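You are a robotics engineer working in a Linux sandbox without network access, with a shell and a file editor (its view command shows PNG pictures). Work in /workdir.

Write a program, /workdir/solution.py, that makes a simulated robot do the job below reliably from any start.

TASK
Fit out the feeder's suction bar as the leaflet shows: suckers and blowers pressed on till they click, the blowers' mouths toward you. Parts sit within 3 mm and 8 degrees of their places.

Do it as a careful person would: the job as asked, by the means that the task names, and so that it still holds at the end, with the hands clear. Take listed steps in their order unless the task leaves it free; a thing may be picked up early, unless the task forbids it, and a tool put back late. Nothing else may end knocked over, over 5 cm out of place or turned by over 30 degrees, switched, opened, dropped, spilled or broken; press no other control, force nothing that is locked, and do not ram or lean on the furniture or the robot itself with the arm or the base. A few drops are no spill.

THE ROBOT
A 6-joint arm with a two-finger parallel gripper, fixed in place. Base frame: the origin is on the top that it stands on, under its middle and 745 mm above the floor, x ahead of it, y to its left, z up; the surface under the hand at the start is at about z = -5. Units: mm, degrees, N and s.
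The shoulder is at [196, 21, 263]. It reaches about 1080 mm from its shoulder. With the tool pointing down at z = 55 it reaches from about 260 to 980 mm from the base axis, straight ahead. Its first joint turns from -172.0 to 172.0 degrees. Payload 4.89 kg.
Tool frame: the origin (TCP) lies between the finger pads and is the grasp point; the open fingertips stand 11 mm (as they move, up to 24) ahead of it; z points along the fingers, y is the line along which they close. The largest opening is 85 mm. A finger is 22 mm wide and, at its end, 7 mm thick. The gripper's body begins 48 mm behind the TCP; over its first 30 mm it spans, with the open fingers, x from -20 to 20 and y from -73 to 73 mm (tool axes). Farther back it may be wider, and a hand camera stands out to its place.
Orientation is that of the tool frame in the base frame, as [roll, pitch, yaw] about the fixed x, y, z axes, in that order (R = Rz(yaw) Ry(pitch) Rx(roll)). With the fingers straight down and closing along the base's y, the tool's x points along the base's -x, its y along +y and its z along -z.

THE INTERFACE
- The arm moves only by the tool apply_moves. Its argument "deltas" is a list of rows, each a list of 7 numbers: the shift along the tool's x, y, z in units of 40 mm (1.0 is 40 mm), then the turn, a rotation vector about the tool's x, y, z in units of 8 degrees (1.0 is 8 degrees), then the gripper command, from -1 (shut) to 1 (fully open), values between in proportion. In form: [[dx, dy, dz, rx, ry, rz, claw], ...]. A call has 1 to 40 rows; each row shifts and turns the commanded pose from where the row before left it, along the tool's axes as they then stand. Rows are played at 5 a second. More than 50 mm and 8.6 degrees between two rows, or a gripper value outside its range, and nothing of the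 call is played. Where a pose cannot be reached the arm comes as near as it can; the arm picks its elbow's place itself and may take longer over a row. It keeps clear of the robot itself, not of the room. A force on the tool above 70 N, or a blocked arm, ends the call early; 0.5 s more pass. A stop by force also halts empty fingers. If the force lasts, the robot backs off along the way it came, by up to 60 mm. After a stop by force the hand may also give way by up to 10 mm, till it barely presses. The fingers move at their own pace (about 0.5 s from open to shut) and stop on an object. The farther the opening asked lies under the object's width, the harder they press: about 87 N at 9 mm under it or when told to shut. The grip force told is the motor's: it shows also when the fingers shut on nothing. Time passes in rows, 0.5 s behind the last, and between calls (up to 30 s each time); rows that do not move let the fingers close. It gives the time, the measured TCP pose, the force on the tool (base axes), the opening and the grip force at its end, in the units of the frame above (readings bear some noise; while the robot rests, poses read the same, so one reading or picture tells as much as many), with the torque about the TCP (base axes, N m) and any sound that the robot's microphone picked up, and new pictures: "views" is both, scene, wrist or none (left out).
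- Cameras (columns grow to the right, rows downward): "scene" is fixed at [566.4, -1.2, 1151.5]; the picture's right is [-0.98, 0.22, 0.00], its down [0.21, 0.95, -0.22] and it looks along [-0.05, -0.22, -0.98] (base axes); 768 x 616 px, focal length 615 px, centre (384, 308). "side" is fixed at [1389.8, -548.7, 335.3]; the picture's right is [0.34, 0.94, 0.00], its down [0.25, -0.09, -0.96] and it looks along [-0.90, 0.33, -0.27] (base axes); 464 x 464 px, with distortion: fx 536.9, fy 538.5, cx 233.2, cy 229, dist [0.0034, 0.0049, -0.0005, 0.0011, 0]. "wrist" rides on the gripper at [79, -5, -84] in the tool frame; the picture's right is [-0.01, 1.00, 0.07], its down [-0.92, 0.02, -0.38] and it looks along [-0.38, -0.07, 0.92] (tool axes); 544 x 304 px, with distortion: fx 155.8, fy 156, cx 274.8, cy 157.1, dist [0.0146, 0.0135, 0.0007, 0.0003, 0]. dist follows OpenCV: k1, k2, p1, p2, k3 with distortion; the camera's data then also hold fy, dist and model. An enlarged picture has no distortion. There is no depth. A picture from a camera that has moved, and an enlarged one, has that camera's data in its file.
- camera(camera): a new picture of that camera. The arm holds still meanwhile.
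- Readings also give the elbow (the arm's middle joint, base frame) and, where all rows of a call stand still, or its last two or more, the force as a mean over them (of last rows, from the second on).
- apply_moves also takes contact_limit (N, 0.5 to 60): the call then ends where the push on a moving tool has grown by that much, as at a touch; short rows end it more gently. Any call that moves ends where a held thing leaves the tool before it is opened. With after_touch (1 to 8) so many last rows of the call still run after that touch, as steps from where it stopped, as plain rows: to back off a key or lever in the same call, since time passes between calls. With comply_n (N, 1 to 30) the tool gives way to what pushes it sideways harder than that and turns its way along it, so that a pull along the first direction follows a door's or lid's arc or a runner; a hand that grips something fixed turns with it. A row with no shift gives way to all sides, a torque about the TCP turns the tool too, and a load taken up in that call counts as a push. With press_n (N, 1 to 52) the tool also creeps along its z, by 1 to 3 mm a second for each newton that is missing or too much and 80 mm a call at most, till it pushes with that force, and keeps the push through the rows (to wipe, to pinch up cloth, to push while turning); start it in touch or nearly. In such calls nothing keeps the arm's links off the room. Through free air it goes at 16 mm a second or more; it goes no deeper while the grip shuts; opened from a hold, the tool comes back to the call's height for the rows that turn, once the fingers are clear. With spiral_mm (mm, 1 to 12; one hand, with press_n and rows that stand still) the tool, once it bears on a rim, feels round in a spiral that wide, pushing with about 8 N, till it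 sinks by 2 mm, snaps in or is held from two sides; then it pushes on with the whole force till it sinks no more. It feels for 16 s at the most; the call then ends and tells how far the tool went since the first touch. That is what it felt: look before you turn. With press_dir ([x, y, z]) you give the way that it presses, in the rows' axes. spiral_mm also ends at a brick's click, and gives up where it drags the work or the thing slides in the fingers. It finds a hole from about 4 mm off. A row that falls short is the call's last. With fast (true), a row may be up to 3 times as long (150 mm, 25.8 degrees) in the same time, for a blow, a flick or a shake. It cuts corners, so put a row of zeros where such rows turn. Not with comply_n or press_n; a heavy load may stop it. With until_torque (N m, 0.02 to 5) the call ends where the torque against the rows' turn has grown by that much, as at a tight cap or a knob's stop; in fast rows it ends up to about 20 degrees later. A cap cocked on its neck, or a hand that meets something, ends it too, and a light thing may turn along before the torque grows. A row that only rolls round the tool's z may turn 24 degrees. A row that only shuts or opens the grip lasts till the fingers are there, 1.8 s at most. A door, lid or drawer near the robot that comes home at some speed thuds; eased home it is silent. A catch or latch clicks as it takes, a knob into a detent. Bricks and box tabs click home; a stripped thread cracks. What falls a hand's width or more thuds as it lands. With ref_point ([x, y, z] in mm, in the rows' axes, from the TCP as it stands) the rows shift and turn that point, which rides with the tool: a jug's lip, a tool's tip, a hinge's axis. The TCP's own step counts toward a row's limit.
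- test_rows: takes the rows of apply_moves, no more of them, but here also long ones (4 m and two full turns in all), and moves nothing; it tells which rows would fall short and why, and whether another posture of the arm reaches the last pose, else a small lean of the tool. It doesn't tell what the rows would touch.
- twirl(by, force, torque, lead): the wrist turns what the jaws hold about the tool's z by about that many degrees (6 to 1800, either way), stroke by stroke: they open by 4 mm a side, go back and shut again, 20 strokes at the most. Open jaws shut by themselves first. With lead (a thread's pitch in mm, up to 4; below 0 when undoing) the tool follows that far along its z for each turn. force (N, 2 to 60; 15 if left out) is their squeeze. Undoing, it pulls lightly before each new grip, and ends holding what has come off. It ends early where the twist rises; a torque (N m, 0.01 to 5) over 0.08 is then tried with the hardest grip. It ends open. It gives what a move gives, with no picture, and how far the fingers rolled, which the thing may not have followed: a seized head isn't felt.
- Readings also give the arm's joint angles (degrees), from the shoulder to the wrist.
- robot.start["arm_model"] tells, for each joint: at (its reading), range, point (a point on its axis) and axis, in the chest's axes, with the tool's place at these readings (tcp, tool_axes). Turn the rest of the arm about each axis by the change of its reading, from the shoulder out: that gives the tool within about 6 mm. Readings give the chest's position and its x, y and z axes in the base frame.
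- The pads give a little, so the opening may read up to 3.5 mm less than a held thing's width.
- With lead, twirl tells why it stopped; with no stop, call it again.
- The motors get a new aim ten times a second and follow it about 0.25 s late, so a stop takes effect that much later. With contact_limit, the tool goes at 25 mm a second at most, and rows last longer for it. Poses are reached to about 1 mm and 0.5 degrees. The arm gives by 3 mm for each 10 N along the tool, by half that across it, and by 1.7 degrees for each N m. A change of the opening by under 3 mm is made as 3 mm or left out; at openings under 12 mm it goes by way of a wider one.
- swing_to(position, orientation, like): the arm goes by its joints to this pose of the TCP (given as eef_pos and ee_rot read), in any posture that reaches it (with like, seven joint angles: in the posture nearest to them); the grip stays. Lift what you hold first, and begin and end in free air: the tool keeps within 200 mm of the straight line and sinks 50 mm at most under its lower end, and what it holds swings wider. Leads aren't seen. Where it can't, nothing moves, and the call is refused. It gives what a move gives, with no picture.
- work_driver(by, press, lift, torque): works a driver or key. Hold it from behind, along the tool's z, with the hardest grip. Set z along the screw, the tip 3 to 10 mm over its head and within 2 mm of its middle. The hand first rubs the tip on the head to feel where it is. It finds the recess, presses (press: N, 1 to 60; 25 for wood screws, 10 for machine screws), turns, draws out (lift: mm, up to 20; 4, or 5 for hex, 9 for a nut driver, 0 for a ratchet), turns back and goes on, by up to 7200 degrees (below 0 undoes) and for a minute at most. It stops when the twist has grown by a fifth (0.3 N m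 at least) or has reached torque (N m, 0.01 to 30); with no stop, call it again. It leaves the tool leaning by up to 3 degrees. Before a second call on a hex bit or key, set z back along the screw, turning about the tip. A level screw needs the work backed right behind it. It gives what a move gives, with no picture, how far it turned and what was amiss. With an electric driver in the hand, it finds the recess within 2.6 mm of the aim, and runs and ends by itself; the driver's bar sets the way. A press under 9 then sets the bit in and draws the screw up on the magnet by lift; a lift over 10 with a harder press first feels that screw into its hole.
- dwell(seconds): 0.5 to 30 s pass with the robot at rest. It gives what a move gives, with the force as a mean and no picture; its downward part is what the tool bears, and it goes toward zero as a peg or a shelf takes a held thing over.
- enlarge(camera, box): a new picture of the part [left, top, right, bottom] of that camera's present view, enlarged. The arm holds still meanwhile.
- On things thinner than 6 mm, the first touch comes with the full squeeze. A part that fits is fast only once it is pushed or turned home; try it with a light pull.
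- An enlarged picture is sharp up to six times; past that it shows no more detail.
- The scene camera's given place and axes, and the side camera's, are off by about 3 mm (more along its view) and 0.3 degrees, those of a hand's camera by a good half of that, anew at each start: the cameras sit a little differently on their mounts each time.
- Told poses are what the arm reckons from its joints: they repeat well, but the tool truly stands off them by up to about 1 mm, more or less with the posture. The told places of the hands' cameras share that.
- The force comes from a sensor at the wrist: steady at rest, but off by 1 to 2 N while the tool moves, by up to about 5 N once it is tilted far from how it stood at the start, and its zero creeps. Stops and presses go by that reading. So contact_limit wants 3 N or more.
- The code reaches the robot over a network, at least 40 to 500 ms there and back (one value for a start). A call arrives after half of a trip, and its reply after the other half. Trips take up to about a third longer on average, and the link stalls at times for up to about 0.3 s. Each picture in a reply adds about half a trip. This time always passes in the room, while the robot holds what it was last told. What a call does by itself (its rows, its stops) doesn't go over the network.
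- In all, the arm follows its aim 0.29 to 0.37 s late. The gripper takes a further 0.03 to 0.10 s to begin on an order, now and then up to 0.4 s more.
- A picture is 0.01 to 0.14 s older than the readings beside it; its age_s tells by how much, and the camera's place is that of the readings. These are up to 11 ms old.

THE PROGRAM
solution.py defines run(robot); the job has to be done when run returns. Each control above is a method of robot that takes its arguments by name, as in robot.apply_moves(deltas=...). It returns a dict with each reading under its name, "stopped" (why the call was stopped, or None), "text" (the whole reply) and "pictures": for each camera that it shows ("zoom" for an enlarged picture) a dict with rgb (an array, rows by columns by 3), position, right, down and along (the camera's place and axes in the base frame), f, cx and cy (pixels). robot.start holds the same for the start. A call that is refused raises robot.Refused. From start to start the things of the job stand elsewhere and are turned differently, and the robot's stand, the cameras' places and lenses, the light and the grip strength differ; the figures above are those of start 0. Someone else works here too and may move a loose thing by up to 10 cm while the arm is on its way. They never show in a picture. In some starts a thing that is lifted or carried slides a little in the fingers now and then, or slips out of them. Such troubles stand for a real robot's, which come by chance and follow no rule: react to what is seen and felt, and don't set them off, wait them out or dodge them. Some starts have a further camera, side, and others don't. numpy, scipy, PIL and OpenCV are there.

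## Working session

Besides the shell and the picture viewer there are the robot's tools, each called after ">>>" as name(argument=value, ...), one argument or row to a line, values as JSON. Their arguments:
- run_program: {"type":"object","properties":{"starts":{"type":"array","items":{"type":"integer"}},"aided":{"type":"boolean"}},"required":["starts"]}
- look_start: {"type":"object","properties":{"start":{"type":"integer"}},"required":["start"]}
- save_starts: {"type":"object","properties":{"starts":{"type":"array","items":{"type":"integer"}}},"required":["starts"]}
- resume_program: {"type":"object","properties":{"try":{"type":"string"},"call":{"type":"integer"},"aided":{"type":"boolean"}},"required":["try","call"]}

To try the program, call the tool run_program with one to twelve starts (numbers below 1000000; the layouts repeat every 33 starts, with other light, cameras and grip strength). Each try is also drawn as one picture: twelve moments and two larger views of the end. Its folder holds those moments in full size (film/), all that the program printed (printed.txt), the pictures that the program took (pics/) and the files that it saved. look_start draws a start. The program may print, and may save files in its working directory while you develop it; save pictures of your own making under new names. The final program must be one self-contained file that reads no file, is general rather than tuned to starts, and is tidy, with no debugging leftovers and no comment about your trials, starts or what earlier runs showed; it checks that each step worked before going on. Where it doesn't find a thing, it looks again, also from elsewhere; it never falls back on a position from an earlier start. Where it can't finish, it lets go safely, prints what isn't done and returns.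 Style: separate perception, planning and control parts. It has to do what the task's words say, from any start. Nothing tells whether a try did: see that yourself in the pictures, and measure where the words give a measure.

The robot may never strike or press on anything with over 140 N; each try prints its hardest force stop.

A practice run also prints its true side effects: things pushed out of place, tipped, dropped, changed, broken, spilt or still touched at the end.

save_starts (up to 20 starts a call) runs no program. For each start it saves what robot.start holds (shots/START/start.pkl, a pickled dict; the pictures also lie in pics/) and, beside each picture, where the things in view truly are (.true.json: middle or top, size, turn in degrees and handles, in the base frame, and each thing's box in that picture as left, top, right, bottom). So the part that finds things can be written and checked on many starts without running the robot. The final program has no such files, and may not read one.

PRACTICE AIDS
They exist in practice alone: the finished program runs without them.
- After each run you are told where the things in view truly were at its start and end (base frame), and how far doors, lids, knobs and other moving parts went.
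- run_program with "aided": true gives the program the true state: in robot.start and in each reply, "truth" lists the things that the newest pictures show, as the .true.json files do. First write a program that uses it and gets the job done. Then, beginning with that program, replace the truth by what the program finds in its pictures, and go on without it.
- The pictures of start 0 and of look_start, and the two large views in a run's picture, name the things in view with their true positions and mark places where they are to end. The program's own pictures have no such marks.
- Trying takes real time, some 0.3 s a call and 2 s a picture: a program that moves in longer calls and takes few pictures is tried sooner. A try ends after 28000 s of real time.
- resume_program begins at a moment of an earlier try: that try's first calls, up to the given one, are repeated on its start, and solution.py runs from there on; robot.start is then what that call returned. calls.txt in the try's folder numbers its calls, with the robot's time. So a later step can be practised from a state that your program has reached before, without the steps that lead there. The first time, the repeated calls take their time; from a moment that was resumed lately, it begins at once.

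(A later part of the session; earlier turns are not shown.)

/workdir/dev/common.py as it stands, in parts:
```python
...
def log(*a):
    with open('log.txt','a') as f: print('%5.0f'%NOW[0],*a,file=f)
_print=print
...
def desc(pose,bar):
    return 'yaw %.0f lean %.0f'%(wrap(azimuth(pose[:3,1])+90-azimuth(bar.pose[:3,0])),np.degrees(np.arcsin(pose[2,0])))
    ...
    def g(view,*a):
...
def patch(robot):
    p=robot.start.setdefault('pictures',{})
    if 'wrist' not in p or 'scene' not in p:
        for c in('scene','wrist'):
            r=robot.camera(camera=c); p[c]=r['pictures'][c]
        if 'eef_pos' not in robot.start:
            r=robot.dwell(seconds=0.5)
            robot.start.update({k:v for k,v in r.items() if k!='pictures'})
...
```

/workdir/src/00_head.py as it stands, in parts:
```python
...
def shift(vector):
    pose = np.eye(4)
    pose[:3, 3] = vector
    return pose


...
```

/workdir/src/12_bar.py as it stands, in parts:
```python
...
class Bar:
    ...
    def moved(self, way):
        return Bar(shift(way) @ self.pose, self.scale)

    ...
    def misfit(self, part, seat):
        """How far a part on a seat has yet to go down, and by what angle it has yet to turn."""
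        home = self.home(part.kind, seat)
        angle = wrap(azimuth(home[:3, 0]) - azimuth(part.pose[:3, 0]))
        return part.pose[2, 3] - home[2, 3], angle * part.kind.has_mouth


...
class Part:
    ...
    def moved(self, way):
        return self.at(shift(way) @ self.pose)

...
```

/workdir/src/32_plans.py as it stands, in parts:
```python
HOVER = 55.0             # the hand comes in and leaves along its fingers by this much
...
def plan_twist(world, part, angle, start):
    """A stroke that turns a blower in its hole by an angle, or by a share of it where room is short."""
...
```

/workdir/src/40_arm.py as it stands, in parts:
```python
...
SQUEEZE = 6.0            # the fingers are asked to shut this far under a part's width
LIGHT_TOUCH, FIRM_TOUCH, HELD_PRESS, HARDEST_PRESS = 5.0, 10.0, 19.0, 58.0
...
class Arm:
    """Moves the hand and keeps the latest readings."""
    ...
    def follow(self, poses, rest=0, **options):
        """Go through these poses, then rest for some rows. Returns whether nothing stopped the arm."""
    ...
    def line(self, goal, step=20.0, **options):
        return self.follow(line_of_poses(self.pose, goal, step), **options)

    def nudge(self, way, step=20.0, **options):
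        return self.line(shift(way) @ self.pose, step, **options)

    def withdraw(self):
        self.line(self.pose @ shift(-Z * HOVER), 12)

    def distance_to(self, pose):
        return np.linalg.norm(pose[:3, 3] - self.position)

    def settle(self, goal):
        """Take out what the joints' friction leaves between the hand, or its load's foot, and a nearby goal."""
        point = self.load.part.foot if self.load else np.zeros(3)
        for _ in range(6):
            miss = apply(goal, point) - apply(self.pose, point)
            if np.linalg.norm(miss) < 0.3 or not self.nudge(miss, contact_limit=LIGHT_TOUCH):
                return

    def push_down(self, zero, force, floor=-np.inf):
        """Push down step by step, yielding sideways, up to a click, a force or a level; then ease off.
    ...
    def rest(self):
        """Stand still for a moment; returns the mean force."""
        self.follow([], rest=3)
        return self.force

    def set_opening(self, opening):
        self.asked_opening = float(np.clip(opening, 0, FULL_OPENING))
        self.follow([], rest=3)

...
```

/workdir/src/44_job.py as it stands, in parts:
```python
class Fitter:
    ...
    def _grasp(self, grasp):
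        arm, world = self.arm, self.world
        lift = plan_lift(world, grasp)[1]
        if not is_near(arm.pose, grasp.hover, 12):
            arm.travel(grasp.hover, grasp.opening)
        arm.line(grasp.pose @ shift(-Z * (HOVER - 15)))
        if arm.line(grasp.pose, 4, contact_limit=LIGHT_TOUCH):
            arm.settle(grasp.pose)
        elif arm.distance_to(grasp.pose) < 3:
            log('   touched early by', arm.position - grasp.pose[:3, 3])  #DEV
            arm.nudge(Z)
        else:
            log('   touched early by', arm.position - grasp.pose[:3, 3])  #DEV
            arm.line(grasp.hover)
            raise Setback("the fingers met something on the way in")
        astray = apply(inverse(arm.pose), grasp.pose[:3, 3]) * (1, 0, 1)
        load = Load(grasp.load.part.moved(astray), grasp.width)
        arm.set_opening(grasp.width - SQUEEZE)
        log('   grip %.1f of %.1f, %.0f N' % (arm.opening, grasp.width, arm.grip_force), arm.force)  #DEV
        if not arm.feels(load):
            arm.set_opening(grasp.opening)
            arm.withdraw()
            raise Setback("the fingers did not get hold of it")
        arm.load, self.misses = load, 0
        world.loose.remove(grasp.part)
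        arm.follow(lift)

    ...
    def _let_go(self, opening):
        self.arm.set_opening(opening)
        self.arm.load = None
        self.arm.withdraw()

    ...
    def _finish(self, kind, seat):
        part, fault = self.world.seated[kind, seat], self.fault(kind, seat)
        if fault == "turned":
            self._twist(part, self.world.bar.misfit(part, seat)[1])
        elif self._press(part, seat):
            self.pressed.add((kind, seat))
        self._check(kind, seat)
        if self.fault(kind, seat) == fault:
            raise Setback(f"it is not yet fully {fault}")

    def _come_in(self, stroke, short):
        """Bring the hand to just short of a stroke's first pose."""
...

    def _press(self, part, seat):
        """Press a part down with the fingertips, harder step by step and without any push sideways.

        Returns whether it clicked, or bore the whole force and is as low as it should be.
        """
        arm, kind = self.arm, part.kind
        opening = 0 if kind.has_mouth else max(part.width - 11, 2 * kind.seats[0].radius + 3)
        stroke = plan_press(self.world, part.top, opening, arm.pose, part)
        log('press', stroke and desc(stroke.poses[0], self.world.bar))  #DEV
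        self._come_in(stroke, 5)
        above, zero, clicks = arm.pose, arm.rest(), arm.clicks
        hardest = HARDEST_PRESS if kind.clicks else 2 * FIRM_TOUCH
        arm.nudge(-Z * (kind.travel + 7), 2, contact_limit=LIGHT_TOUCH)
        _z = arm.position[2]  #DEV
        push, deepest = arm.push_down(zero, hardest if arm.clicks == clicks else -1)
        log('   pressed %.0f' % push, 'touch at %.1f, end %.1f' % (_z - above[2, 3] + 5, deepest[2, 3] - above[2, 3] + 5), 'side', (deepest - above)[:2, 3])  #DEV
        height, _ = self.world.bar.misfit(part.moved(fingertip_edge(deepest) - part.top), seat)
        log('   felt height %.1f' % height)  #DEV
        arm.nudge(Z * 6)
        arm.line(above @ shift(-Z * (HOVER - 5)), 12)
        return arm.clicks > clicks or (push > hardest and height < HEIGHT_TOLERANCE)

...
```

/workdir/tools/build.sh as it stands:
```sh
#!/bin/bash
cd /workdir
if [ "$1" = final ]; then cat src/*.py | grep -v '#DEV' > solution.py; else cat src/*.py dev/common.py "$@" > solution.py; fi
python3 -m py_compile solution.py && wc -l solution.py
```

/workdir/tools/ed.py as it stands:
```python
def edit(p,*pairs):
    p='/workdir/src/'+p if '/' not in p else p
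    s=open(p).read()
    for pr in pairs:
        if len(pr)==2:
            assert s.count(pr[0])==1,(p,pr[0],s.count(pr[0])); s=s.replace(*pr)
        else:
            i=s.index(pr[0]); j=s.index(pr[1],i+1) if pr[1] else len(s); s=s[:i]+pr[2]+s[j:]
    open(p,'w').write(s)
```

>>> resume_program(
  try="022_start1",
  call=439,
)

```text
start 1: the program ran to its end; ended at 737 s after 22 calls; force stops 0; side effects: sb blower0 is still touched; picture: runs/024_start1/film.png
truly, at the start (base frame, mm): long brass sleeve middle [589.0, -95.0, 5.0], turned -53.0 degrees; short steel sleeve middle [341.0, 175.0, 0.0], turned -106.0 degrees; long brass sleeve middle [414.0, -93.0, 5.0], turned 117.0 degrees; short steel sleeve middle [423.0, 121.0, 0.0], turned 38.0 degrees; big black sucker middle [-11.0, 399.0, 3.0], turned -109.0 degrees; small blue sucker middle [260.0, -16.0, 3.0], turned -54.0 degrees; red blower middle [497.0, -242.0, 1.0], turned 133.0 degrees; big black sucker middle [137.0, 280.0, 3.0], turned -18.0 degrees; small blue sucker middle [442.0, 159.0, 3.0], turned 64.0 degrees; red blower middle [342.0, -78.0, 1.0], turned 139.0 degrees; leaflet middle [433.0, 377.0, 115.0], turned -30.0 degrees; drier bottle middle [168.0, 626.0, 103.0], turned -65.0 degrees
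truly, at the end (base frame, mm): long brass sleeve middle [235.0, 159.0, 51.0], turned -54.0 degrees; short steel sleeve middle [347.0, 61.0, 46.0], turned -122.0 degrees; long brass sleeve middle [422.0, -5.0, 51.0], turned 117.0 degrees; short steel sleeve middle [310.0, 94.0, 46.0], turned 6.0 degrees; big black sucker middle [235.0, 159.0, 75.0], turned 177.0 degrees; small blue sucker middle [310.0, 94.0, 65.0], turned 66.0 degrees; red blower middle [379.0, 23.0, 48.0], turned -42.0 degrees; big black sucker middle [422.0, -4.0, 75.0], turned -94.0 degrees; small blue sucker middle [347.0, 61.0, 65.0], turned -56.0 degrees; red blower middle [267.0, 121.0, 48.0], turned -43.0 degrees; drilled block middle [656.0, -51.0, 12.0], turned -85.0 degrees; leaflet middle [433.0, 377.0, 115.0], turned -30.0 degrees; spray powder carton middle [711.0, 143.0, 92.0], turned -148.0 degrees
0 [0.1 0.  0. ] F [-0.6 -0.1  6.3] 51.3 0 
1 [ 0.2 -0.1 -0.4] F [-1.7  0.3 11.6] 50.5 0 
2 [ 0.2 -0.2 -0.6] F [-2.5  0.6 15.4] 50.6 0 
3 [ 0.  -0.2 -0.9] F [-1.3  1.2 18.1] 50.5 0 
4 [ 0.  -0.4 -1.2] F [-1.9  1.5 23.8] 51.1 0 
5 [ 0.  -0.5 -1.6] F [-2.5  1.8 27.5] 51.1 0 
6 [-0.2  0.  -2.2] F [-1.7 -0.2 32.2] 50.7 0 
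7 [-0.2  0.  -2.5] F [-2.  -0.3 35.7] 50.8 0 
8 [-0.2 -0.1 -6.5] F [-1.3  2.4 31.1] 50.7 1 
9 [-0.2  0.  -6.6] F [-2.2 -0.9 33.4] 50.7 1 
10 [-0.3  0.  -6.6] F [ 0.2  2.9 39.1] 50.4 1 
11 [-0.3  0.  -6.6] F [-1.2  0.1 45.2] 50.8 1 
12 [-0.3  0.  -6.6] F [-2.3  0.2 51.2] 50.2 1 
13 [-0.3  0.  -6.6] F [-3.   0.6 54.9] 50.1 1 
14 [-0.3  0.  -6.6] F [-0.8  1.4 60.5] 51.1 1 
15 [-0.3  0.  -6.6] F [-1.8  1.7 66.8] 50.9 1
```

```bash
cd /workdir && cat > /tmp/e.py <<'E'
exec(open('/workdir/tools/ed.py').read())
edit('40_arm.py',
('''    def withdraw(self):
        self.line(self.pose @ shift(-Z * HOVER), 12)
''','''    def withdraw(self):
        goal = self.pose @ shift(-Z * HOVER)
        if not self.line(goal, 12):
            self.line(goal, 5, contact_limit=FIRM_TOUCH)
'''))
edit('44_job.py',
('''        elif self._press(part, seat):
''','''        elif (kind.has_mouth and self._push_in_grip(part, seat)) or self._press(part, seat):
'''),
('''    def _press(self, part, seat):''','''    def _push_in_grip(self, part, seat):
        """Push a blower home with the lightest grip that will do. It jumps the last bit as it clicks,
        and such a grip slips at that blow. Returns whether it clicked."""
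        arm, clicks = self.arm, self.arm.clicks
        height, _ = self.world.bar.misfit(part, seat)
        stroke = plan_twist(self.world, part.moved(-Z * (height + 2)), 0, arm.pose)
        if stroke is None or height < 2.5:
            return False
        log('push in grip', desc(stroke.poses[0], self.world.bar))  #DEV
        for squeeze in (SQUEEZE / 2, SQUEEZE, part.width):
            self._come_in(stroke, height + 2)
            zero = arm.rest()
            arm.set_opening(part.width - squeeze)
            push, _ = arm.push_down(zero, HARDEST_PRESS, stroke.poses[0][2, 3])
            log('   grip %.0f N pushed %.0f' % (arm.grip_force, push), 'to %.1f' % (_[2, 3] - stroke.poses[0][2, 3] - 2))  #DEV
            self._let_go(stroke.opening)
            if arm.clicks > clicks or push > HARDEST_PRESS:
                break
        return arm.clicks > clicks

    def _press(self, part, seat):'''),
('''        arm.line(above @ shift(-Z * (HOVER - 5)), 12)
''','''        arm.withdraw()
'''),
('''        above, zero, clicks = arm.pose, arm.rest(), arm.clicks
''','''        zero, clicks = arm.rest(), arm.clicks
        above = arm.pose  #DEV
'''))
E
python3 /tmp/e.py; tools/build.sh; grep -v 'fit[0-9]' runs/022_start1/log.txt | grep -B22 -A12 'shifted in' | cut -c1-150; cat dev/drops.py
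cat > tools/ends.py <<'E'
E
```

```text
2313 solution.py
  418    load ERR [-0.9 -0.5  0.9] tilt 0/0
  418    aim: bar [-0.2 -0.2  0. ] hand [-0.1  0.2 -0. ] [ 0. -0.  0.]
  428    depth 7.3 side [0.4 0.6] F [-4.3 -0.1  5.4] grip 27.5 27
  432    seated: height 1.0 angle 0.0 ERR [-0.5 -1.1 -0.5] tilt 1/0
  432 press yaw 90 lean -12
  446    !! ['heard: snap'] stopped in row 5: the force on the tool changed by as much as was asked; the commanded pos
  446    pressed 0 touch at 0.0, end 0.0 side [-0.1  0.1]
  446    felt height 0.9
  449    seated: height 0.3 angle 0.0 ERR [-0.6 -0.9 -0.2] tilt 1/0
  449 fetch red [330.9 -79.9   0.1] tilt 90 yaw -90 lean 20 w 33
  467    hover [331.1 -78.8   0.1] moved [0.2 1.1 0. ] merit 0.45 ERR [-0.5 -0.8  0. ] tilt 90/90 yaw -41/139.0
  481    grip 32.4 of 32.7, 25 N [-0.1  0.2  0.4]
  482 deliver BENCH yaw -19 lean 20 descent 45.0
  492    hover [ 540.6 -105.8    0.1] moved [0.4 0.6 0. ] merit 0.50 ERR [-0.1 -0.9  0. ] tilt 90/90 yaw 31/-148.0
  492 fetch red [ 540.6 -105.8    0.1] tilt 90 yaw 162 lean 58 w 33
  503    hover [ 541.  -106.2    0.1] moved [ 0.4 -0.3  0. ] merit 0.66 ERR [ 0.1 -1.1  0. ] tilt 90/90 yaw 32/-148.0
  510    grip 32.4 of 32.7, 25 N [0.9 0.3 4. ]
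  511 deliver -75 yaw -7 lean -32 descent 38.9
  520       held kept [ 0.3 -0.   0.2] ang 0.0 sup 0.68 squash 1.00
  520       held slid [0.3 0.  0.5] ang 0.6 sup 0.66 squash 1.00
  520    load ERR [ 0.4 -1.   0.3] tilt 0/0 yaw -128/-40.0
  520    aim: bar [0.5 0.6 0. ] hand [-0.7  0.7  0. ] [1.5 0.  2.4]
  520 PRINT red blower: it has shifted in the fingers
  520 deliver -75 yaw -10 lean -32 descent 32.0
  523       held kept [ 0.2 -0.   0.1] ang 0.0 sup 0.67 squash 1.00
  523       held slid [ 0.2 -0.   0.3] ang 0.4 sup 0.67 squash 1.00
  523    load ERR [-0.3 -0.5 -0.1] tilt 0/1 yaw -131/-43.0
  523    aim: bar [0.5 0.7 0. ] hand [-0.2  0.  -0.1] [-0.  0. -0.]
  538    pushed 7 to 7.9
  538    dab [0. 0. 0.] touch 2.6 now 7.8 side [-0.6  0.2]
  538       held kept [-0.1 -0.7 -0. ] ang 0.0 sup 0.45 squash 1.00
  538       held slid [-0.1 -0.6 -0.2] ang 0.3 sup 0.42 squash 1.00
  538    load ERR [ 0.1 -0.2 -0.2] tilt 0/1 yaw -136/-43.0
  538    depth 7.7 side [-1.   0.2] F [2.2 1.7 0.9] grip 32.4 49
  542    seated: height 6.5 angle 1.1 ERR [ 0.1 -1.3  0.1] tilt 0/0 yaw -132/-43.0
def _none(view,*a): return None
_none.__name__='dropped'
_rec=_record(_none)
def run(robot):
    arm = Arm(robot); cams=Cameras(robot, arm); scout = Scout(arm, cams); scout.survey(); fitter=Fitter(arm,scout); world=arm.world
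    rng=np.random.default_rng(int(abs(arm.position[0])))
    todo=list(world.loose); KN={k.name:k for k in LEAFLET_ORDER}
    todo=[p for p in todo if not p.kind.has_mouth]+[p for p in todo if p.kind.has_mouth][:1]
    for part in todo:
        try:
            part=min(world.loose,key=lambda p:np.linalg.norm(p.middle-part.middle))
            g=plan_grasp(world,part,arm.pose,False)
            if g is None: continue
            arm.travel(g.hover,g.opening); g=g.moved_to(scout.look_again(part)); fitter._grasp(g)
            pl=plan_set_down(world,arm.load,arm.pose)[1]
            arm.travel(shift(Z*90)@pl.pose)
            goal=arm.pose@turn(Y*rng.uniform(20,75))
            if world.tightness([goal],50)<np.inf: arm.line(goal)
            p=arm.load.part.at(pl.pose@arm.load.part.pose)
            arm.set_opening(arm.load.width+8); arm.load=None; world.loose.append(p)
        except Setback as e: log('setback',e); arm.set_opening(50); arm.load=None
    TT={}
    for _ in scout._tour(lookouts(world, world.bar.pose, TRAVEL_OPENING)[::2]):
        for cam in ('scene','wrist'):
            for t in robot.camera(camera=cam).get('truth') or []:
                if t['name'] in KN and (t['tilt']>5):
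                    TT[t['name'],tuple(np.round(np.array(t['centre'])/8))]=t
                    spot=np.array(t['centre'])+(3,-2,0)
                    if cams._geometry(cam).shows(spot[None])[0]: _rec(cams.zoom(cam,spot,48),KN[t['name']],spot,world.bar,[])
    for t in TT.values():
        log(t)
        spot=np.array(t['centre'])+(3,-2,0)
        if spot[2]>-30:
          for _ in scout._tour(close_viewpoints(world,spot,TRAVEL_OPENING,arm.pose)):
            _rec(cams.zoom('wrist',spot,48),KN[t['name']],spot,world.bar,[])
```

```bash
cd /workdir && ls runs/022_start1 | grep -v '^fit' ; ls runs/022_start1/film | head -20; cat runs/022_start1/printed.txt | cut -c1-200
```

```text
calls.txt
cases.pkl
film
film.png
log.txt
pics
printed.txt
solution.py
00_0s.png
01_21s.png
02_54s.png
03_84s.png
04_123s.png
05_168s.png
06_241s.png
07_338s.png
08_467s.png
09_548s.png
10_652s.png
11_744s.png
long brass sleeve: the fingers did not get hold of it
long brass sleeve: it is not where it was seen
red blower: it has shifted in the fingers
the suction bar is fitted out
```

>>> run_program(
  starts=[0,2,4,6,9,10,11,13,14,15],
  aided=true,
)

```text
start 0: the program ran to its end; ended at 651 s after 485 calls; force stops 0; side effects: none; picture: runs/025_start0/film.png
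truly, at the start (base frame, mm): long brass sleeve middle [531.0, -80.0, 8.0], turned -132.0 degrees; short steel sleeve middle [798.0, -338.0, 3.0], turned -162.0 degrees; long brass sleeve middle [112.0, -311.0, 8.0], turned 65.0 degrees; short steel sleeve middle [934.0, -396.0, 3.0], turned -165.0 degrees; big black sucker middle [629.0, -336.0, 6.0], turned -65.0 degrees; small blue sucker middle [488.0, -339.0, 6.0], turned 119.0 degrees; red blower middle [541.0, -192.0, 4.0], turned -31.0 degrees; big black sucker middle [336.0, -355.0, 6.0], turned 108.0 degrees; small blue sucker middle [366.0, -296.0, 6.0], turned -114.0 degrees; red blower middle [471.0, -104.0, 4.0], turned -9.0 degrees; drilled block middle [261.0, -407.0, 4.0], turned 148.0 degrees; feeder spares pack middle [77.0, -571.0, 25.0], turned -179.0 degrees
truly, at the end (base frame, mm): long brass sleeve middle [661.0, -248.0, 53.0], turned -147.0 degrees; short steel sleeve middle [514.0, -251.0, 48.0], turned 157.0 degrees; long brass sleeve middle [415.0, -252.0, 53.0], turned 103.0 degrees; short steel sleeve middle [563.0, -250.0, 49.0], turned 175.0 degrees; big black sucker middle [661.0, -248.0, 77.0], turned -66.0 degrees; small blue sucker middle [563.0, -250.0, 68.0], turned 89.0 degrees; red blower middle [612.0, -241.0, 50.0], turned -179.0 degrees; big black sucker middle [415.0, -253.0, 77.0], turned 123.0 degrees; small blue sucker middle [514.0, -251.0, 68.0], turned -100.0 degrees; red blower middle [464.0, -244.0, 51.0], turned -179.0 degrees; drilled block middle [261.0, -407.0, 4.0], turned 148.0 degrees; leaflet middle [666.0, -576.0, 129.0], turned -169.0 degrees; spray bottle middle [791.0, -96.0, 130.0], turned 10.0 degrees
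short steel sleeve: stopped in row 6: the held thing left the tool; the commanded pose is now the measured one
a short steel sleeve slipped out of the fingers
a short steel sleeve slipped out of the fingers
the suction bar is fitted out

start 2: the program ran to its end; ended at 829 s after 598 calls; force stops 0; side effects: none; picture: runs/025_start2/film.png
truly, at the start (base frame, mm): long brass sleeve middle [446.0, -590.0, 9.0], turned 73.0 degrees; short steel sleeve middle [109.0, -411.0, 4.0], turned 69.0 degrees; long brass sleeve middle [593.0, -514.0, 9.0], turned 150.0 degrees; short steel sleeve middle [108.0, -546.0, 4.0], turned 30.0 degrees; big black sucker middle [217.0, -624.0, 7.0], turned 54.0 degrees; small blue sucker middle [322.0, -479.0, 7.0], turned -66.0 degrees; red blower middle [282.0, -358.0, 5.0], turned 56.0 degrees; big black sucker middle [497.0, -689.0, 7.0], turned -61.0 degrees; small blue sucker middle [169.0, -564.0, 7.0], turned -153.0 degrees; red blower middle [294.0, -276.0, 5.0], turned -102.0 degrees; leaflet middle [117.0, -794.0, 134.0], turned 149.0 degrees; drilled block middle [-80.0, -403.0, 5.0], turned 170.0 degrees
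truly, at the end (base frame, mm): long brass sleeve middle [365.0, -588.0, 53.0], turned 41.0 degrees; short steel sleeve middle [249.0, -502.0, 48.0], turned 84.0 degrees; long brass sleeve middle [172.0, -445.0, 53.0], turned 75.0 degrees; short steel sleeve middle [288.0, -531.0, 48.0], turned 45.0 degrees; big black sucker middle [366.0, -588.0, 76.0], turned 69.0 degrees; small blue sucker middle [288.0, -531.0, 67.0], turned -94.0 degrees; red blower middle [215.0, -468.0, 50.0], turned 144.0 degrees; big black sucker middle [172.0, -445.0, 76.0], turned -91.0 degrees; small blue sucker middle [249.0, -502.0, 67.0], turned -137.0 degrees; red blower middle [331.0, -554.0, 50.0], turned 143.0 degrees; leaflet middle [117.0, -794.0, 134.0], turned 149.0 degrees; leather ink dabber middle [472.0, -420.0, 46.0], turned 96.0 degrees; drilled block middle [-80.0, -403.0, 5.0], turned 170.0 degrees
the suction bar is fitted out

start 4: the program ran to its end; ended at 803 s after 512 calls; force stops 0; side effects: none; picture: runs/025_start4/film.png
truly, at the start (base frame, mm): 
truly, at the end (base frame, mm): 
short steel sleeve: the fingers did not get hold of it
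short steel sleeve: it is not where it was seen
the suction bar is fitted out

start 6: the program ran to its end; ended at 1101 s after 597 calls; force stops 0; side effects: none; picture: runs/025_start6/film.png
truly, at the start (base frame, mm): long brass sleeve middle [771.0, 435.0, 10.0], turned 74.0 degrees; short steel sleeve middle [331.0, -198.0, 5.0], turned 32.0 degrees; long brass sleeve middle [338.0, 51.0, 10.0], turned -106.0 degrees; short steel sleeve middle [232.0, 148.0, 5.0], turned -114.0 degrees; big black sucker middle [557.0, 1.0, 8.0], turned 49.0 degrees; small blue sucker middle [802.0, 179.0, 8.0], turned -70.0 degrees; red blower middle [413.0, -219.0, 6.0], turned 58.0 degrees; big black sucker middle [501.0, 247.0, 8.0], turned 180.0 degrees; small blue sucker middle [941.0, 233.0, 8.0], turned 36.0 degrees; red blower middle [475.0, -182.0, 6.0], turned -111.0 degrees; steel pile corner middle [526.0, 467.0, 132.0], turned 81.0 degrees
truly, at the end (base frame, mm): long brass sleeve middle [658.0, 218.0, 55.0], turned 74.0 degrees; short steel sleeve middle [583.0, 154.0, 50.0], turned 96.0 degrees; long brass sleeve middle [473.0, 57.0, 55.0], turned -173.0 degrees; short steel sleeve middle [546.0, 121.0, 50.0], turned -129.0 degrees; big black sucker middle [473.0, 57.0, 79.0], turned 49.0 degrees; small blue sucker middle [584.0, 153.0, 69.0], turned -69.0 degrees; red blower middle [505.0, 95.0, 53.0], turned -138.0 degrees; big black sucker middle [657.0, 218.0, 79.0], turned -180.0 degrees; small blue sucker middle [547.0, 121.0, 69.0], turned -8.0 degrees; red blower middle [616.0, 191.0, 53.0], turned -138.0 degrees; drilled block middle [431.0, -106.0, 17.0], turned -166.0 degrees; leaflet middle [862.0, -64.0, 138.0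], turned -140.0 degrees
a long brass sleeve slipped out of the fingers
the suction bar is fitted out

start 9: the program ran to its end; ended at 822 s after 566 calls; force stops 0; side effects: none; picture: runs/025_start9/film.png
truly, at the start (base frame, mm): long brass sleeve middle [103.0, 708.0, 4.0], turned 16.0 degrees; short steel sleeve middle [391.0, 289.0, -1.0], turned 163.0 degrees; long brass sleeve middle [255.0, 383.0, 4.0], turned -153.0 degrees; short steel sleeve middle [95.0, 335.0, -1.0], turned 2.0 degrees; big black sucker middle [24.0, 540.0, 2.0], turned -44.0 degrees; small blue sucker middle [154.0, 366.0, 2.0], turned -143.0 degrees; red blower middle [99.0, 935.0, 0.0], turned -69.0 degrees; big black sucker middle [27.0, 423.0, 2.0], turned 68.0 degrees; small blue sucker middle [74.0, 562.0, 2.0], turned 172.0 degrees; red blower middle [-153.0, 732.0, 0.0], turned 30.0 degrees
truly, at the end (base frame, mm): long brass sleeve middle [107.0, 663.0, 49.0], turned 16.0 degrees; short steel sleeve middle [131.0, 568.0, 44.0], turned -152.0 degrees; long brass sleeve middle [168.0, 426.0, 49.0], turned -168.0 degrees; short steel sleeve middle [144.0, 521.0, 44.0], turned 1.0 degrees; big black sucker middle [107.0, 663.0, 73.0], turned -43.0 degrees; small blue sucker middle [143.0, 521.0, 63.0], turned -135.0 degrees; red blower middle [148.0, 472.0, 46.0], turned -77.0 degrees; big black sucker middle [167.0, 426.0, 73.0], turned 55.0 degrees; small blue sucker middle [131.0, 568.0, 63.0], turned 127.0 degrees; red blower middle [112.0, 614.0, 46.0], turned -77.0 degrees; drilled block middle [320.0, 315.0, 0.0], turned -89.0 degrees; leaflet middle [322.0, 722.0, 132.0], turned -77.0 degrees
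the suction bar is fitted out

start 10: the program ran to its end; ended at 962 s after 574 calls; force stops 0; side effects: none; picture: runs/025_start10/film.png
truly, at the start (base frame, mm): long brass sleeve middle [254.0, -468.0, 4.0], turned 58.0 degrees; short steel sleeve middle [315.0, -744.0, -1.0], turned 6.0 degrees; long brass sleeve middle [515.0, -571.0, 4.0], turned 143.0 degrees; short steel sleeve middle [134.0, -232.0, -1.0], turned 85.0 degrees; big black sucker middle [369.0, -140.0, 2.0], turned 58.0 degrees; small blue sucker middle [260.0, -217.0, 2.0], turned 95.0 degrees; red blower middle [423.0, -723.0, 0.0], turned -117.0 degrees; big black sucker middle [188.0, -323.0, 2.0], turned -116.0 degrees; small blue sucker middle [457.0, -618.0, 2.0], turned 28.0 degrees; red blower middle [492.0, -481.0, 0.0], turned -84.0 degrees; tall can with yellow ink middle [205.0, -874.0, 67.0], turned 75.0 degrees
truly, at the end (base frame, mm): long brass sleeve middle [320.0, -332.0, 49.0], turned 74.0 degrees; short steel sleeve middle [351.0, -477.0, 44.0], turned 21.0 degrees; long brass sleeve middle [370.0, -573.0, 49.0], turned 128.0 degrees; short steel sleeve middle [340.0, -428.0, 44.0], turned 99.0 degrees; big black sucker middle [370.0, -573.0, 73.0], turned 28.0 degrees; small blue sucker middle [340.0, -428.0, 63.0], turned 94.0 degrees; red blower middle [322.0, -381.0, 46.0], turned -79.0 degrees; big black sucker middle [319.0, -332.0, 73.0], turned -103.0 degrees; small blue sucker middle [350.0, -477.0, 63.0], turned 27.0 degrees; red blower middle [353.0, -527.0, 46.0], turned -79.0 degrees; tall can with yellow ink middle [205.0, -874.0, 67.0], turned 75.0 degrees; drilled block middle [560.0, -754.0, 0.0], turned -65.0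 degrees; leaflet middle [630.0, -290.0, 133.0], turned -84.0 degrees
the suction bar is fitted out

start 11: the program ran to its end; ended at 843 s after 493 calls; force stops 0; side effects: none; picture: runs/025_start11/film.png
truly, at the start (base frame, mm): long brass sleeve middle [822.0, -91.0, 12.0], turned 67.0 degrees; short steel sleeve middle [370.0, -147.0, 7.0], turned 38.0 degrees; long brass sleeve middle [722.0, -124.0, 12.0], turned 86.0 degrees; short steel sleeve middle [389.0, -286.0, 7.0], turned 41.0 degrees; big black sucker middle [740.0, -242.0, 10.0], turned -173.0 degrees; small blue sucker middle [469.0, -221.0, 10.0], turned -82.0 degrees; red blower middle [549.0, -204.0, 8.0], turned -153.0 degrees; big black sucker middle [559.0, -310.0, 10.0], turned -122.0 degrees; small blue sucker middle [363.0, -243.0, 10.0], turned -69.0 degrees; red blower middle [500.0, -132.0, 8.0], turned 105.0 degrees
truly, at the end (base frame, mm): long brass sleeve middle [407.0, -175.0, 57.0], turned 9.0 degrees; short steel sleeve middle [505.0, -169.0, 52.0], turned 53.0 degrees; long brass sleeve middle [652.0, -161.0, 57.0], turned 86.0 degrees; short steel sleeve middle [554.0, -166.0, 52.0], turned 70.0 degrees; big black sucker middle [652.0, -160.0, 81.0], turned -173.0 degrees; small blue sucker middle [505.0, -169.0, 71.0], turned -69.0 degrees; red blower middle [603.0, -156.0, 54.0], turned -178.0 degrees; big black sucker middle [407.0, -175.0, 81.0], turned -124.0 degrees; small blue sucker middle [554.0, -166.0, 71.0], turned -24.0 degrees; red blower middle [456.0, -164.0, 55.0], turned -176.0 degrees; drilled block middle [256.0, -291.0, 8.0], turned 1.0 degrees; leaflet middle [634.0, -461.0, 133.0], turned -171.0 degrees
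big black sucker: the fingers did not get hold of it
big black sucker: it is not where it was seen
a red blower slipped out of the fingers
red blower: the fingers did not get hold of it
the suction bar is fitted out

start 13: the program did not end by itself; ended at 69 s after 41 calls; force stops 0; side effects: none; picture: runs/025_start13/film.png
truly, at the start (base frame, mm): long brass sleeve middle [281.0, -412.0, 7.0], turned 76.0 degrees; short steel sleeve middle [40.0, -532.0, 3.0], turned 12.0 degrees; long brass sleeve middle [466.0, -395.0, 7.0], turned -102.0 degrees; short steel sleeve middle [43.0, -452.0, 3.0], turned -95.0 degrees; big black sucker middle [538.0, -730.0, 6.0], turned 91.0 degrees; small blue sucker middle [164.0, -470.0, 6.0], turned 30.0 degrees; red blower middle [132.0, -353.0, 4.0], turned -83.0 degrees; big black sucker middle [349.0, -599.0, 6.0], turned -84.0 degrees; small blue sucker middle [213.0, -552.0, 6.0], turned 110.0 degrees; red blower middle [-118.0, -407.0, 4.0], turned 31.0 degrees
truly, at the end (base frame, mm):

start 14: the program ran to its end; ended at 860 s after 583 calls; force stops 0; side effects: none; picture: runs/025_start14/film.png
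truly, at the start (base frame, mm): long brass sleeve middle [492.0, -7.0, 7.0], turned -79.0 degrees; short steel sleeve middle [374.0, 183.0, 2.0], turned 48.0 degrees; long brass sleeve middle [458.0, 286.0, 7.0], turned 83.0 degrees; short steel sleeve middle [552.0, 65.0, 2.0], turned 14.0 degrees; big black sucker middle [348.0, 271.0, 5.0], turned 125.0 degrees; small blue sucker middle [257.0, 207.0, 5.0], turned 69.0 degrees; red blower middle [469.0, 212.0, 3.0], turned -94.0 degrees; big black sucker middle [687.0, 150.0, 5.0], turned -10.0 degrees; small blue sucker middle [621.0, 91.0, 5.0], turned 95.0 degrees; red blower middle [775.0, 395.0, 3.0], turned -166.0 degrees
truly, at the end (base frame, mm): long brass sleeve middle [450.0, 126.0, 53.0], turned -64.0 degrees; short steel sleeve middle [557.0, 229.0, 48.0], turned 49.0 degrees; long brass sleeve middle [630.0, 298.0, 53.0], turned 68.0 degrees; short steel sleeve middle [521.0, 195.0, 48.0], turned 29.0 degrees; big black sucker middle [450.0, 126.0, 77.0], turned 95.0 degrees; small blue sucker middle [558.0, 229.0, 67.0], turned 55.0 degrees; red blower middle [589.0, 269.0, 50.0], turned -140.0 degrees; big black sucker middle [630.0, 298.0, 77.0], turned 6.0 degrees; small blue sucker middle [522.0, 195.0, 67.0], turned 110.0 degrees; red blower middle [481.0, 166.0, 50.0], turned -135.0 degrees; drilled block middle [380.0, -120.0, 3.0], turned -135.0 degrees; leaflet middle [762.0, -65.0, 117.0], turned -139.0 degrees
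a big black sucker slipped out of the fingers
the suction bar is fitted out

start 15: the program ran to its end; ended at 1245 s after 767 calls; force stops 1, the hardest at 88 N; side effects: none; picture: runs/025_start15/film.png
truly, at the start (base frame, mm): long brass sleeve middle [609.0, -73.0, 7.0], turned -15.0 degrees; short steel sleeve middle [671.0, -413.0, 3.0], turned 6.0 degrees; long brass sleeve middle [474.0, -293.0, 7.0], turned -31.0 degrees; short steel sleeve middle [316.0, 46.0, 3.0], turned -93.0 degrees; big black sucker middle [748.0, -307.0, 6.0], turned 142.0 degrees; small blue sucker middle [634.0, -279.0, 6.0], turned -128.0 degrees; red blower middle [387.0, 29.0, 4.0], turned 135.0 degrees; big black sucker middle [592.0, -321.0, 6.0], turned 158.0 degrees; small blue sucker middle [948.0, -38.0, 6.0], turned -79.0 degrees; red blower middle [731.0, -154.0, 4.0], turned -63.0 degrees
truly, at the end (base frame, mm): long brass sleeve middle [664.0, -213.0, 50.0], turned 32.0 degrees; short steel sleeve middle [549.0, -135.0, 45.0], turned 22.0 degrees; long brass sleeve middle [472.0, -83.0, 50.0], turned -61.0 degrees; short steel sleeve middle [588.0, -161.0, 45.0], turned -49.0 degrees; big black sucker middle [473.0, -83.0, 73.0], turned 142.0 degrees; small blue sucker middle [549.0, -135.0, 63.0], turned 126.0 degrees; red blower middle [507.0, -115.0, 47.0], turned -34.0 degrees; big black sucker middle [664.0, -213.0, 73.0], turned -172.0 degrees; small blue sucker middle [588.0, -161.0, 63.0], turned 176.0 degrees; red blower middle [622.0, -193.0, 47.0], turned -33.0 degrees; leaflet middle [697.0, 81.0, 118.0], turned -42.0 degrees; drilled block middle [884.0, -214.0, 4.0], turned 17.0 degrees
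long brass sleeve: the fingers did not get hold of it
long brass sleeve: it is not where it was seen
red blower: it is not yet fully turned
the suction bar is fitted out
```

```bash
cd /workdir; cat runs/025_start13/printed.txt | tail -20; tail -8 runs/025_start13/log.txt; tail -3 runs/025_start13/calls.txt; free -m; df -h . | tail -1; du -sh runs
```

```text
   59       fit005 steel sup 0.74 (True, 0)
   59    lead scene steel [  39. -532.] merit 0.74 
   59       fit006 steel sup 0.00 (True, 0)
   59    lead scene steel [ 199. -940.] merit 0.00 
   59       fit007 steel sup 0.00 (True, 0)
   59    lead scene steel [ 827. -772.] merit 0.00 
   59       fit008 steel sup 0.00 (True, 0)
   59    lead scene steel [  581. -1072.] merit 0.00 
39 66.8 s enlarge
40 67.5 s enlarge
41 68.3 s camera
               total        used        free      shared  buff/cache   available
Mem:            3983         349        3562          13         298        3634
Swap:              0           0           0
/dev/vda        252G  4.9G   77G   6% /
3.4G	runs
```

```bash
cd /workdir && for s in 0 2 4 6 9 10 11 14 15; do echo == $s snaps $(grep -c "heard: snap" runs/025_start$s/log.txt); grep -h 'dab \[\|N pushed\|review red\|twist ' runs/025_start$s/log.txt | cut -c1-100; done; grep -v 'fit[0-9]\|held ' runs/025_start15/log.txt | grep -B6 -A3 'passed its limit' | cut -c1-160
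```

```text
== 0 snaps 6
  507    dab [0. 0. 0.] touch 6.6 now 7.0 side [-0.2  0.2]
  510 twist 54 yaw 36 lean 0
  547    grip 13 N pushed 12 to -1.5
  591    dab [0. 0. 0.] touch 6.3 now 7.3 side [ 0.2 -0.1]
  594 twist 158 yaw -68 lean 0
  635    grip 12 N pushed 11 to -0.3
  648 review red height -0.3 angle -0.0 ERR [ 0.5  0.5 -0.1] tilt 1/0 yaw 91/-179.0
  650 review red height 0.3 angle -0.1 ERR [ 0.8  0.1 -0.5] tilt 1/1 yaw 91/-179.0
== 2 snaps 6
  511    dab [0. 0. 0.] touch 3.2 now 7.1 side [0.4 0.3]
  514 twist 53 yaw 37 lean 0
  561    grip 21 N pushed 17 to -2.7
  600    grip 49 N pushed 30 to -3.3
  637    grip 81 N pushed 37 to 2.5
  734    dab [0. 0. 0.] touch 2.9 now 7.1 side [0.3 0.7]
  737 twist 159 yaw -69 lean 0
  787    grip 21 N pushed 17 to -2.3
  812    grip 55 N pushed 19 to 1.0
  825 review red height 0.2 angle 1.6 ERR [1.  0.1 0.4] tilt 1/1 yaw 52/143.0
  827 review red height 0.2 angle -0.9 ERR [0.3 0.6 0.3] tilt 1/1 yaw 54/144.0
== 4 snaps 6
  593    dab [0. 0. 0.] touch 2.7 now 7.1 side [-0.2 -0. ]
  597 twist -27 yaw 117 lean 0
  645    grip 18 N pushed 11 to 0.8
  727    dab [0. 0. 0.] touch 8.0 now 8.0 side [ 0.9 -0. ]
  731 twist 157 yaw -67 lean 0
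  782    grip 18 N pushed 11 to -0.5
  798 review red height 0.7 angle 2.0 
  800 review red height 0.2 angle 1.6 
== 6 snaps 6
  788    dab [0. 0. 0.] touch 3.6 now 7.1 side [ 0.1 -0.2]
  793 twist 3 yaw 87 lean 0
  856    grip 18 N pushed 19 to -2.6
  963    dab [0. 0. 0.] touch 4.3 now 7.2 side [-0.1  0.7]
  968 twist 159 yaw -69 lean 0
 1035    grip 18 N pushed 21 to -2.8
 1077    grip 19 N pushed 20 to -3.4
 1095 review red height 0.2 angle 0.3 ERR [ 0.2  0.9 -1.2] tilt 1/2 yaw 131/-138.0
 1098 review red height 0.3 angle 0.1 ERR [ 0.   0.6 -1.1] tilt 0/0 yaw 131/-138.0
== 9 snaps 6
  504    dab [0. 0. 0.] touch 3.0 now 6.9 side [-0.3 -0. ]
  534    grip 16 N pushed 9 to -2.7
  568    grip 34 N pushed 16 to -3.8
  607    grip 56 N pushed 22 to -4.5
  724    dab [0. 0. 0.] touch 5.3 now 7.6 side [-0.6  0.2]
  728 twist 159 yaw -69 lean 0
  774    grip 16 N pushed 9 to -3.1
  803    grip 33 N pushed 14 to -0.6
  818 review red height 0.3 angle -1.9 ERR [ 0.2 -0.6  0.4] tilt 1/0 yaw -164/-77.0
  820 review red height 0.1 angle 1.8 ERR [-0.2 -0.4  0.1] tilt 1/1 yaw -168/-77.0
== 10 snaps 6
  730    dab [0. 0. 0.] touch 3.1 now 7.3 side [-0.7 -0. ]
  734 twist 161 yaw 109 lean 0
  801    grip 18 N pushed 29 to 1.8
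  896    dab [0. 0. 0.] touch 3.9 now 7.3 side [-0.9 -0. ]
  901 twist 12 yaw -102 lean 0
  942    grip 18 N pushed 22 to -0.2
  958 review red height 0.1 angle 3.8 ERR [-0.  -0.2  0. ] tilt 0/1 yaw -172/-79.0
  960 review red height 0.7 angle 1.5 ERR [-0.4  0.8  0.6] tilt 0/1 yaw -170/-79.0
== 11 snaps 6
  620    dab [0. 0. 0.] touch 7.3 now 7.3 side [-0.2 -0.4]
  655    grip 17 N pushed 12 to 1.3
  762    dab [0. 0. 0.] touch 5.2 now 7.3 side [-0.2  0.8]
  766 twist 161 yaw -71 lean 0
  822    grip 18 N pushed 14 to -0.0
  838 review red height 0.1 angle 2.0 ERR [ 0.1  0.7 -0.3] tilt 1/1 yaw 91/-178.0
  841 review red height 0.8 angle -0.1 ERR [-0.   0.3 -0.7] tilt 1/1 yaw 93/-176.0
== 14 snaps 6
  538    dab [0. 0. 0.] touch 4.2 now 7.3 side [0.  0.2]
  576    grip 19 N pushed 21 to -3.0
  611    grip 18 N pushed 19 to -3.1
  639    grip 31 N pushed 19 to 2.9
  725    dab [0. 0. 0.] touch 4.2 now 7.8 side [-0.1  0.1]
  728 twist 161 yaw -71 lean 0
  783    grip 16 N pushed 19 to -4.5
  816    grip 18 N pushed 20 to -4.0
  843    grip 31 N pushed 20 to 1.4
  856 review red height 0.2 angle 4.3 ERR [ 0.3  0.6 -0.2] tilt 1/1 yaw 129/-140.0
  858 review red height -0.8 angle -0.5 ERR [-0.1  0.3 -1.1] tilt 1/2 yaw 134/-135.0
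== 15 snaps 6
  744    dab [0. 0. 0.] touch 2.6 now 7.3 side [ 0.2 -0.2]
  748 twist -169 yaw 79 lean 0
  769 twist -125 yaw -145 lean 0
  828    grip 20 N pushed 17 to -2.7
  871    grip 46 N pushed 31 to -2.8
  910    grip 57 N pushed 35 to -4.0
 1045    dab [0. 0. 0.] touch 2.1 now 7.1 side [0.3 0.5]
 1049 twist -36 yaw 126 lean 0
 1102    grip 17 N pushed 14 to -2.1
 1142    grip 44 N pushed 29 to -2.1
 1187    grip 58 N pushed 38 to -2.0
 1239 review red height -0.2 angle 0.9 ERR [-0.4  0.4 -0.1] tilt 1/0 yaw -125/-34.0
 1242 review red height -0.2 angle -2.0 ERR [-0.3 -0.3 -0.1] tilt 1/0 yaw -123/-33.0
  794    seated: height 7.5 angle -0.5 ERR [0.2 0.7 0.6] tilt 0/2 yaw -124/-34.0
  794 push in grip yaw 91 lean 0
  828    grip 20 N pushed 17 to -2.7
  871    grip 46 N pushed 31 to -2.8
  910    grip 57 N pushed 35 to -4.0
  915 press yaw 105 lean 0
  947    !! ['heard: snap'] stopped in row 3: the force on the tool passed its limit at 88 N (the readings are from af
  948    pressed 40 touch at -2.1, end -7.2 side [ 1.9 -0.3]
  948    felt height -0.0
  951    seated: height -1.1 angle -2.1 ERR [-0.4 -0.5 -1. ] tilt 0/0 yaw -122/-33.0
```

```bash
cd /workdir && dmesg 2>/dev/null | tail -3; cat > dev/e7.py <<'E'
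def run(robot):
    patch(robot)
    arm = Arm(robot); arm.asked_opening=0
    p0=arm.pose; f0=arm.rest()
    for phase in (0,1):
        arm.nudge(-Z*20,1,contact_limit=4); c=arm.clicks
        _print('touch',arm.position-p0[:3,3],arm.rest()-f0)
        for a in np.arange(4,24,1.5):
            p=arm.pose
            ok=arm.follow([shift(-Z*a)@p,p],rest=2)
            _print(a,arm.position-p0[:3,3],'F',arm.force-f0,arm.clicks,(arm.stopped or '')[:70])
            if arm.clicks>c or not ok: break
E
tools/build.sh dev/e7.py
```

```text
2325 solution.py
```

>>> resume_program(
  try="022_start1",
  call=439,
)

```text
start 1: the program ran to its end; ended at 762 s after 35 calls; force stops 0; side effects: sb blower0 is still touched; picture: runs/026_start1/film.png
truly, at the start (base frame, mm): long brass sleeve middle [589.0, -95.0, 5.0], turned -53.0 degrees; short steel sleeve middle [341.0, 175.0, 0.0], turned -106.0 degrees; long brass sleeve middle [414.0, -93.0, 5.0], turned 117.0 degrees; short steel sleeve middle [423.0, 121.0, 0.0], turned 38.0 degrees; big black sucker middle [-11.0, 399.0, 3.0], turned -109.0 degrees; small blue sucker middle [260.0, -16.0, 3.0], turned -54.0 degrees; red blower middle [497.0, -242.0, 1.0], turned 133.0 degrees; big black sucker middle [137.0, 280.0, 3.0], turned -18.0 degrees; small blue sucker middle [442.0, 159.0, 3.0], turned 64.0 degrees; red blower middle [342.0, -78.0, 1.0], turned 139.0 degrees; leaflet middle [433.0, 377.0, 115.0], turned -30.0 degrees; drier bottle middle [168.0, 626.0, 103.0], turned -65.0 degrees
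truly, at the end (base frame, mm): long brass sleeve middle [235.0, 159.0, 51.0], turned -54.0 degrees; short steel sleeve middle [347.0, 61.0, 46.0], turned -122.0 degrees; long brass sleeve middle [422.0, -5.0, 51.0], turned 117.0 degrees; short steel sleeve middle [310.0, 94.0, 46.0], turned 6.0 degrees; big black sucker middle [235.0, 159.0, 75.0], turned 177.0 degrees; small blue sucker middle [310.0, 94.0, 65.0], turned 66.0 degrees; red blower middle [379.0, 22.0, 48.0], turned -42.0 degrees; big black sucker middle [422.0, -4.0, 75.0], turned -94.0 degrees; small blue sucker middle [347.0, 61.0, 65.0], turned -56.0 degrees; red blower middle [267.0, 121.0, 48.0], turned -43.0 degrees; drilled block middle [656.0, -51.0, 12.0], turned -85.0 degrees; spray powder carton middle [711.0, 143.0, 92.0], turned -148.0 degrees; leaflet middle [433.0, 377.0, 115.0], turned -30.0 degrees
touch [ 0.3 -0.2 -5.7] [-0.1 -0.2  0.3]
4.0 [ 0.1 -0.3 -5.8] F [ 0.  -0.   0.7] 0 
5.5 [ 0.  -0.4 -5.9] F [ 0.4 -0.2  1.3] 0 
7.0 [-0.3 -0.6 -6. ] F [0.6 0.1 1. ] 0 
8.5 [-0.2 -0.8 -5.6] F [ 0.4 -0.4  0.7] 0 
10.0 [-0.4  0.1 -5.5] F [-0.1 -0.5  0.6] 0 
11.5 [-0.4 -0.3 -5.9] F [ 0.5 -0.1  0.6] 0 
13.0 [-0.1 -0.9 -5.8] F [-0.1 -0.7  0.6] 0 
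14.5 [ 0.2 -0.5 -5.7] F [ 0.2 -0.1  0.5] 0 
16.0 [-0.2 -0.1 -5.6] F [ 0.4 -0.6  0.6] 0 
17.5 [-0.3 -1.  -5.6] F [ 0.4 -0.8  0.5] 0 
19.0 [ 0.1 -0.9 -5.5] F [-0.1 -0.1  0.3] 0 
20.5 [-0.1 -0.8 -5.2] F [ 0.3 -0.3  1.1] 0 
22.0 [ 0.  -0.8 -5.6] F [ 0.  -0.1  0.6] 0 
23.5 [ 0.1 -0.8 -5.5] F [ 0.2 -0.4 -0.2] 1 
touch [  0.   -0.5 -11.6] [ 0.2 -0.4  0.7]
4.0 [  0.1  -0.5 -11.6] F [ 0.2 -0.4  1.3] 1 
5.5 [  0.2  -0.5 -11.6] F [ 0.5 -0.5  1.3] 1 
7.0 [  0.3  -0.5 -11.6] F [ 0.4 -0.5  1.6] 1 
8.5 [ -0.2  -0.7 -11.6] F [ 0.7 -0.3  1.6] 1 
10.0 [  0.1  -0.1 -11.6] F [-0.2 -1.3  1.6] 1 
11.5 [ -0.3  -0.5 -11.7] F [ 0.2 -0.8  1.8] 1 
13.0 [  0.1  -0.5 -11.7] F [-0.7 -0.6  2.4] 1 
14.5 [  0.1  -0.5 -11.7] F [-0.6 -0.6  2.4] 1 
16.0 [  0.1  -0.5 -11.7] F [-0.7 -0.6  2.6] 1 
17.5 [  0.1  -0.5 -11.7] F [-0.9 -0.5  2.9] 1 
19.0 [  0.2  -0.4 -11.7] F [-1.  -0.5  3.1] 1 
20.5 [ -0.2  -0.4 -11.8] F [-0.4 -0.7  2.9] 1 
22.0 [  0.1  -0.2 -11.9] F [-1.3 -0.5  2.8] 1 
23.5 [  0.   -0.2 -11.9] F [-0.8 -0.3  2.8] 1
```

```bash
cd /workdir && cat > dev/e7.py <<'E'
import re
def run(robot):
    patch(robot)
    arm = Arm(robot); arm.asked_opening=0
    p0=arm.pose; f0=arm.rest(); rng=np.random.default_rng(1)
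    def peak():
        m=re.search(r'at (\d+) N',arm.stopped or ''); return int(m.group(1)) if m else 0
    def steps():
        c=arm.clicks; push=np.zeros(3); arm.nudge(-Z*rng.uniform(3,4.8),rest=2)
        for k in range(16):
            ok=arm.nudge(np.r_[push[:2]/6,-1.8],rest=2)
            if arm.clicks>c or not ok: return round(push[2]),peak()
            push=arm.force-f0
    def pulses(extra,inc,first):
        c=arm.clicks
        for a in np.arange(first+rng.uniform(0,inc),36,inc):
            p=arm.pose
            ok=arm.follow([shift(-Z*a)@p,shift(Z*min(extra,49-a))@p],rest=2)
            if arm.clicks>c or not ok: return round(a),peak()
            if extra: arm.line(shift(Z*1)@p,4); arm.nudge(-Z*5,1,contact_limit=4)
    for name,f in (('steps',steps),('pulse',lambda:pulses(0,2,17)),('sharp',lambda:pulses(20,2,20))):
        res=[]
        for k in range(6):
            arm.line(p0,5); arm.settle(p0); arm.nudge(-Z*20,1,contact_limit=4); z=arm.position[2]-p0[2,3]
            res.append((round(z,1),f()))
            arm.nudge(Z*25); arm.set_opening(24); g=shift(-Z*26)@p0
            arm.line(g,4,contact_limit=5); arm.settle(g); arm.set_opening(0)
            for j in range(14):
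                arm.nudge(Z*1.5,rest=2)
                if arm.position[2]>g[2,3]+2: break
            up=arm.position[2]-g[2,3]
            arm.line(shift(Z*6.5)@g,1,contact_limit=12); arm.set_opening(24); arm.line(shift(Z*5)@p0,8); arm.set_opening(0)
            log(name,res[-1],'pulled',up,j)
        _print(name,[(float(a),b) for a,b in res])
E
tools/build.sh dev/e7.py
```

```text
2347 solution.py
```

>>> resume_program(
  try="022_start1",
  call=439,
)

```text
start 1: the program ran to its end; ended at 1628 s after 602 calls; force stops 8, the hardest at 274 N; side effects: none; picture: runs/027_start1/film.png
truly, at the start (base frame, mm): long brass sleeve middle [589.0, -95.0, 5.0], turned -53.0 degrees; short steel sleeve middle [341.0, 175.0, 0.0], turned -106.0 degrees; long brass sleeve middle [414.0, -93.0, 5.0], turned 117.0 degrees; short steel sleeve middle [423.0, 121.0, 0.0], turned 38.0 degrees; big black sucker middle [-11.0, 399.0, 3.0], turned -109.0 degrees; small blue sucker middle [260.0, -16.0, 3.0], turned -54.0 degrees; red blower middle [497.0, -242.0, 1.0], turned 133.0 degrees; big black sucker middle [137.0, 280.0, 3.0], turned -18.0 degrees; small blue sucker middle [442.0, 159.0, 3.0], turned 64.0 degrees; red blower middle [342.0, -78.0, 1.0], turned 139.0 degrees; leaflet middle [433.0, 377.0, 115.0], turned -30.0 degrees; drier bottle middle [168.0, 626.0, 103.0], turned -65.0 degrees
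truly, at the end (base frame, mm): long brass sleeve middle [235.0, 159.0, 51.0], turned -54.0 degrees; short steel sleeve middle [347.0, 61.0, 46.0], turned -122.0 degrees; long brass sleeve middle [422.0, -5.0, 51.0], turned 117.0 degrees; short steel sleeve middle [310.0, 94.0, 46.0], turned 6.0 degrees; big black sucker middle [235.0, 159.0, 75.0], turned 177.0 degrees; small blue sucker middle [310.0, 94.0, 65.0], turned 66.0 degrees; red blower middle [302.0, -96.0, 1.0], turned -49.0 degrees; big black sucker middle [422.0, -4.0, 75.0], turned -94.0 degrees; small blue sucker middle [347.0, 61.0, 65.0], turned -56.0 degrees; red blower middle [267.0, 121.0, 48.0], turned -43.0 degrees; drilled block middle [656.0, -51.0, 12.0], turned -85.0 degrees; spray powder carton middle [711.0, 143.0, 92.0], turned -148.0 degrees; leaflet middle [433.0, 377.0, 115.0], turned -30.0 degrees
steps [(-5.5, (41, 140)), (-20.0, (4, 70)), (-19.6, None), (-19.6, None), (-19.9, None), (-20.7, None)]
pulse [(-20.1, None), (-20.3, None), (-19.9, None), (-20.3, None), (-20.0, None), (-19.9, None)]
sharp [(-20.0, (27, 116)), (-20.0, (28, 163)), (-19.8, (29, 274)), (-19.9, (29, 140)), (-20.0, (26, 70)), (-20.5, (27, 171))]
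```

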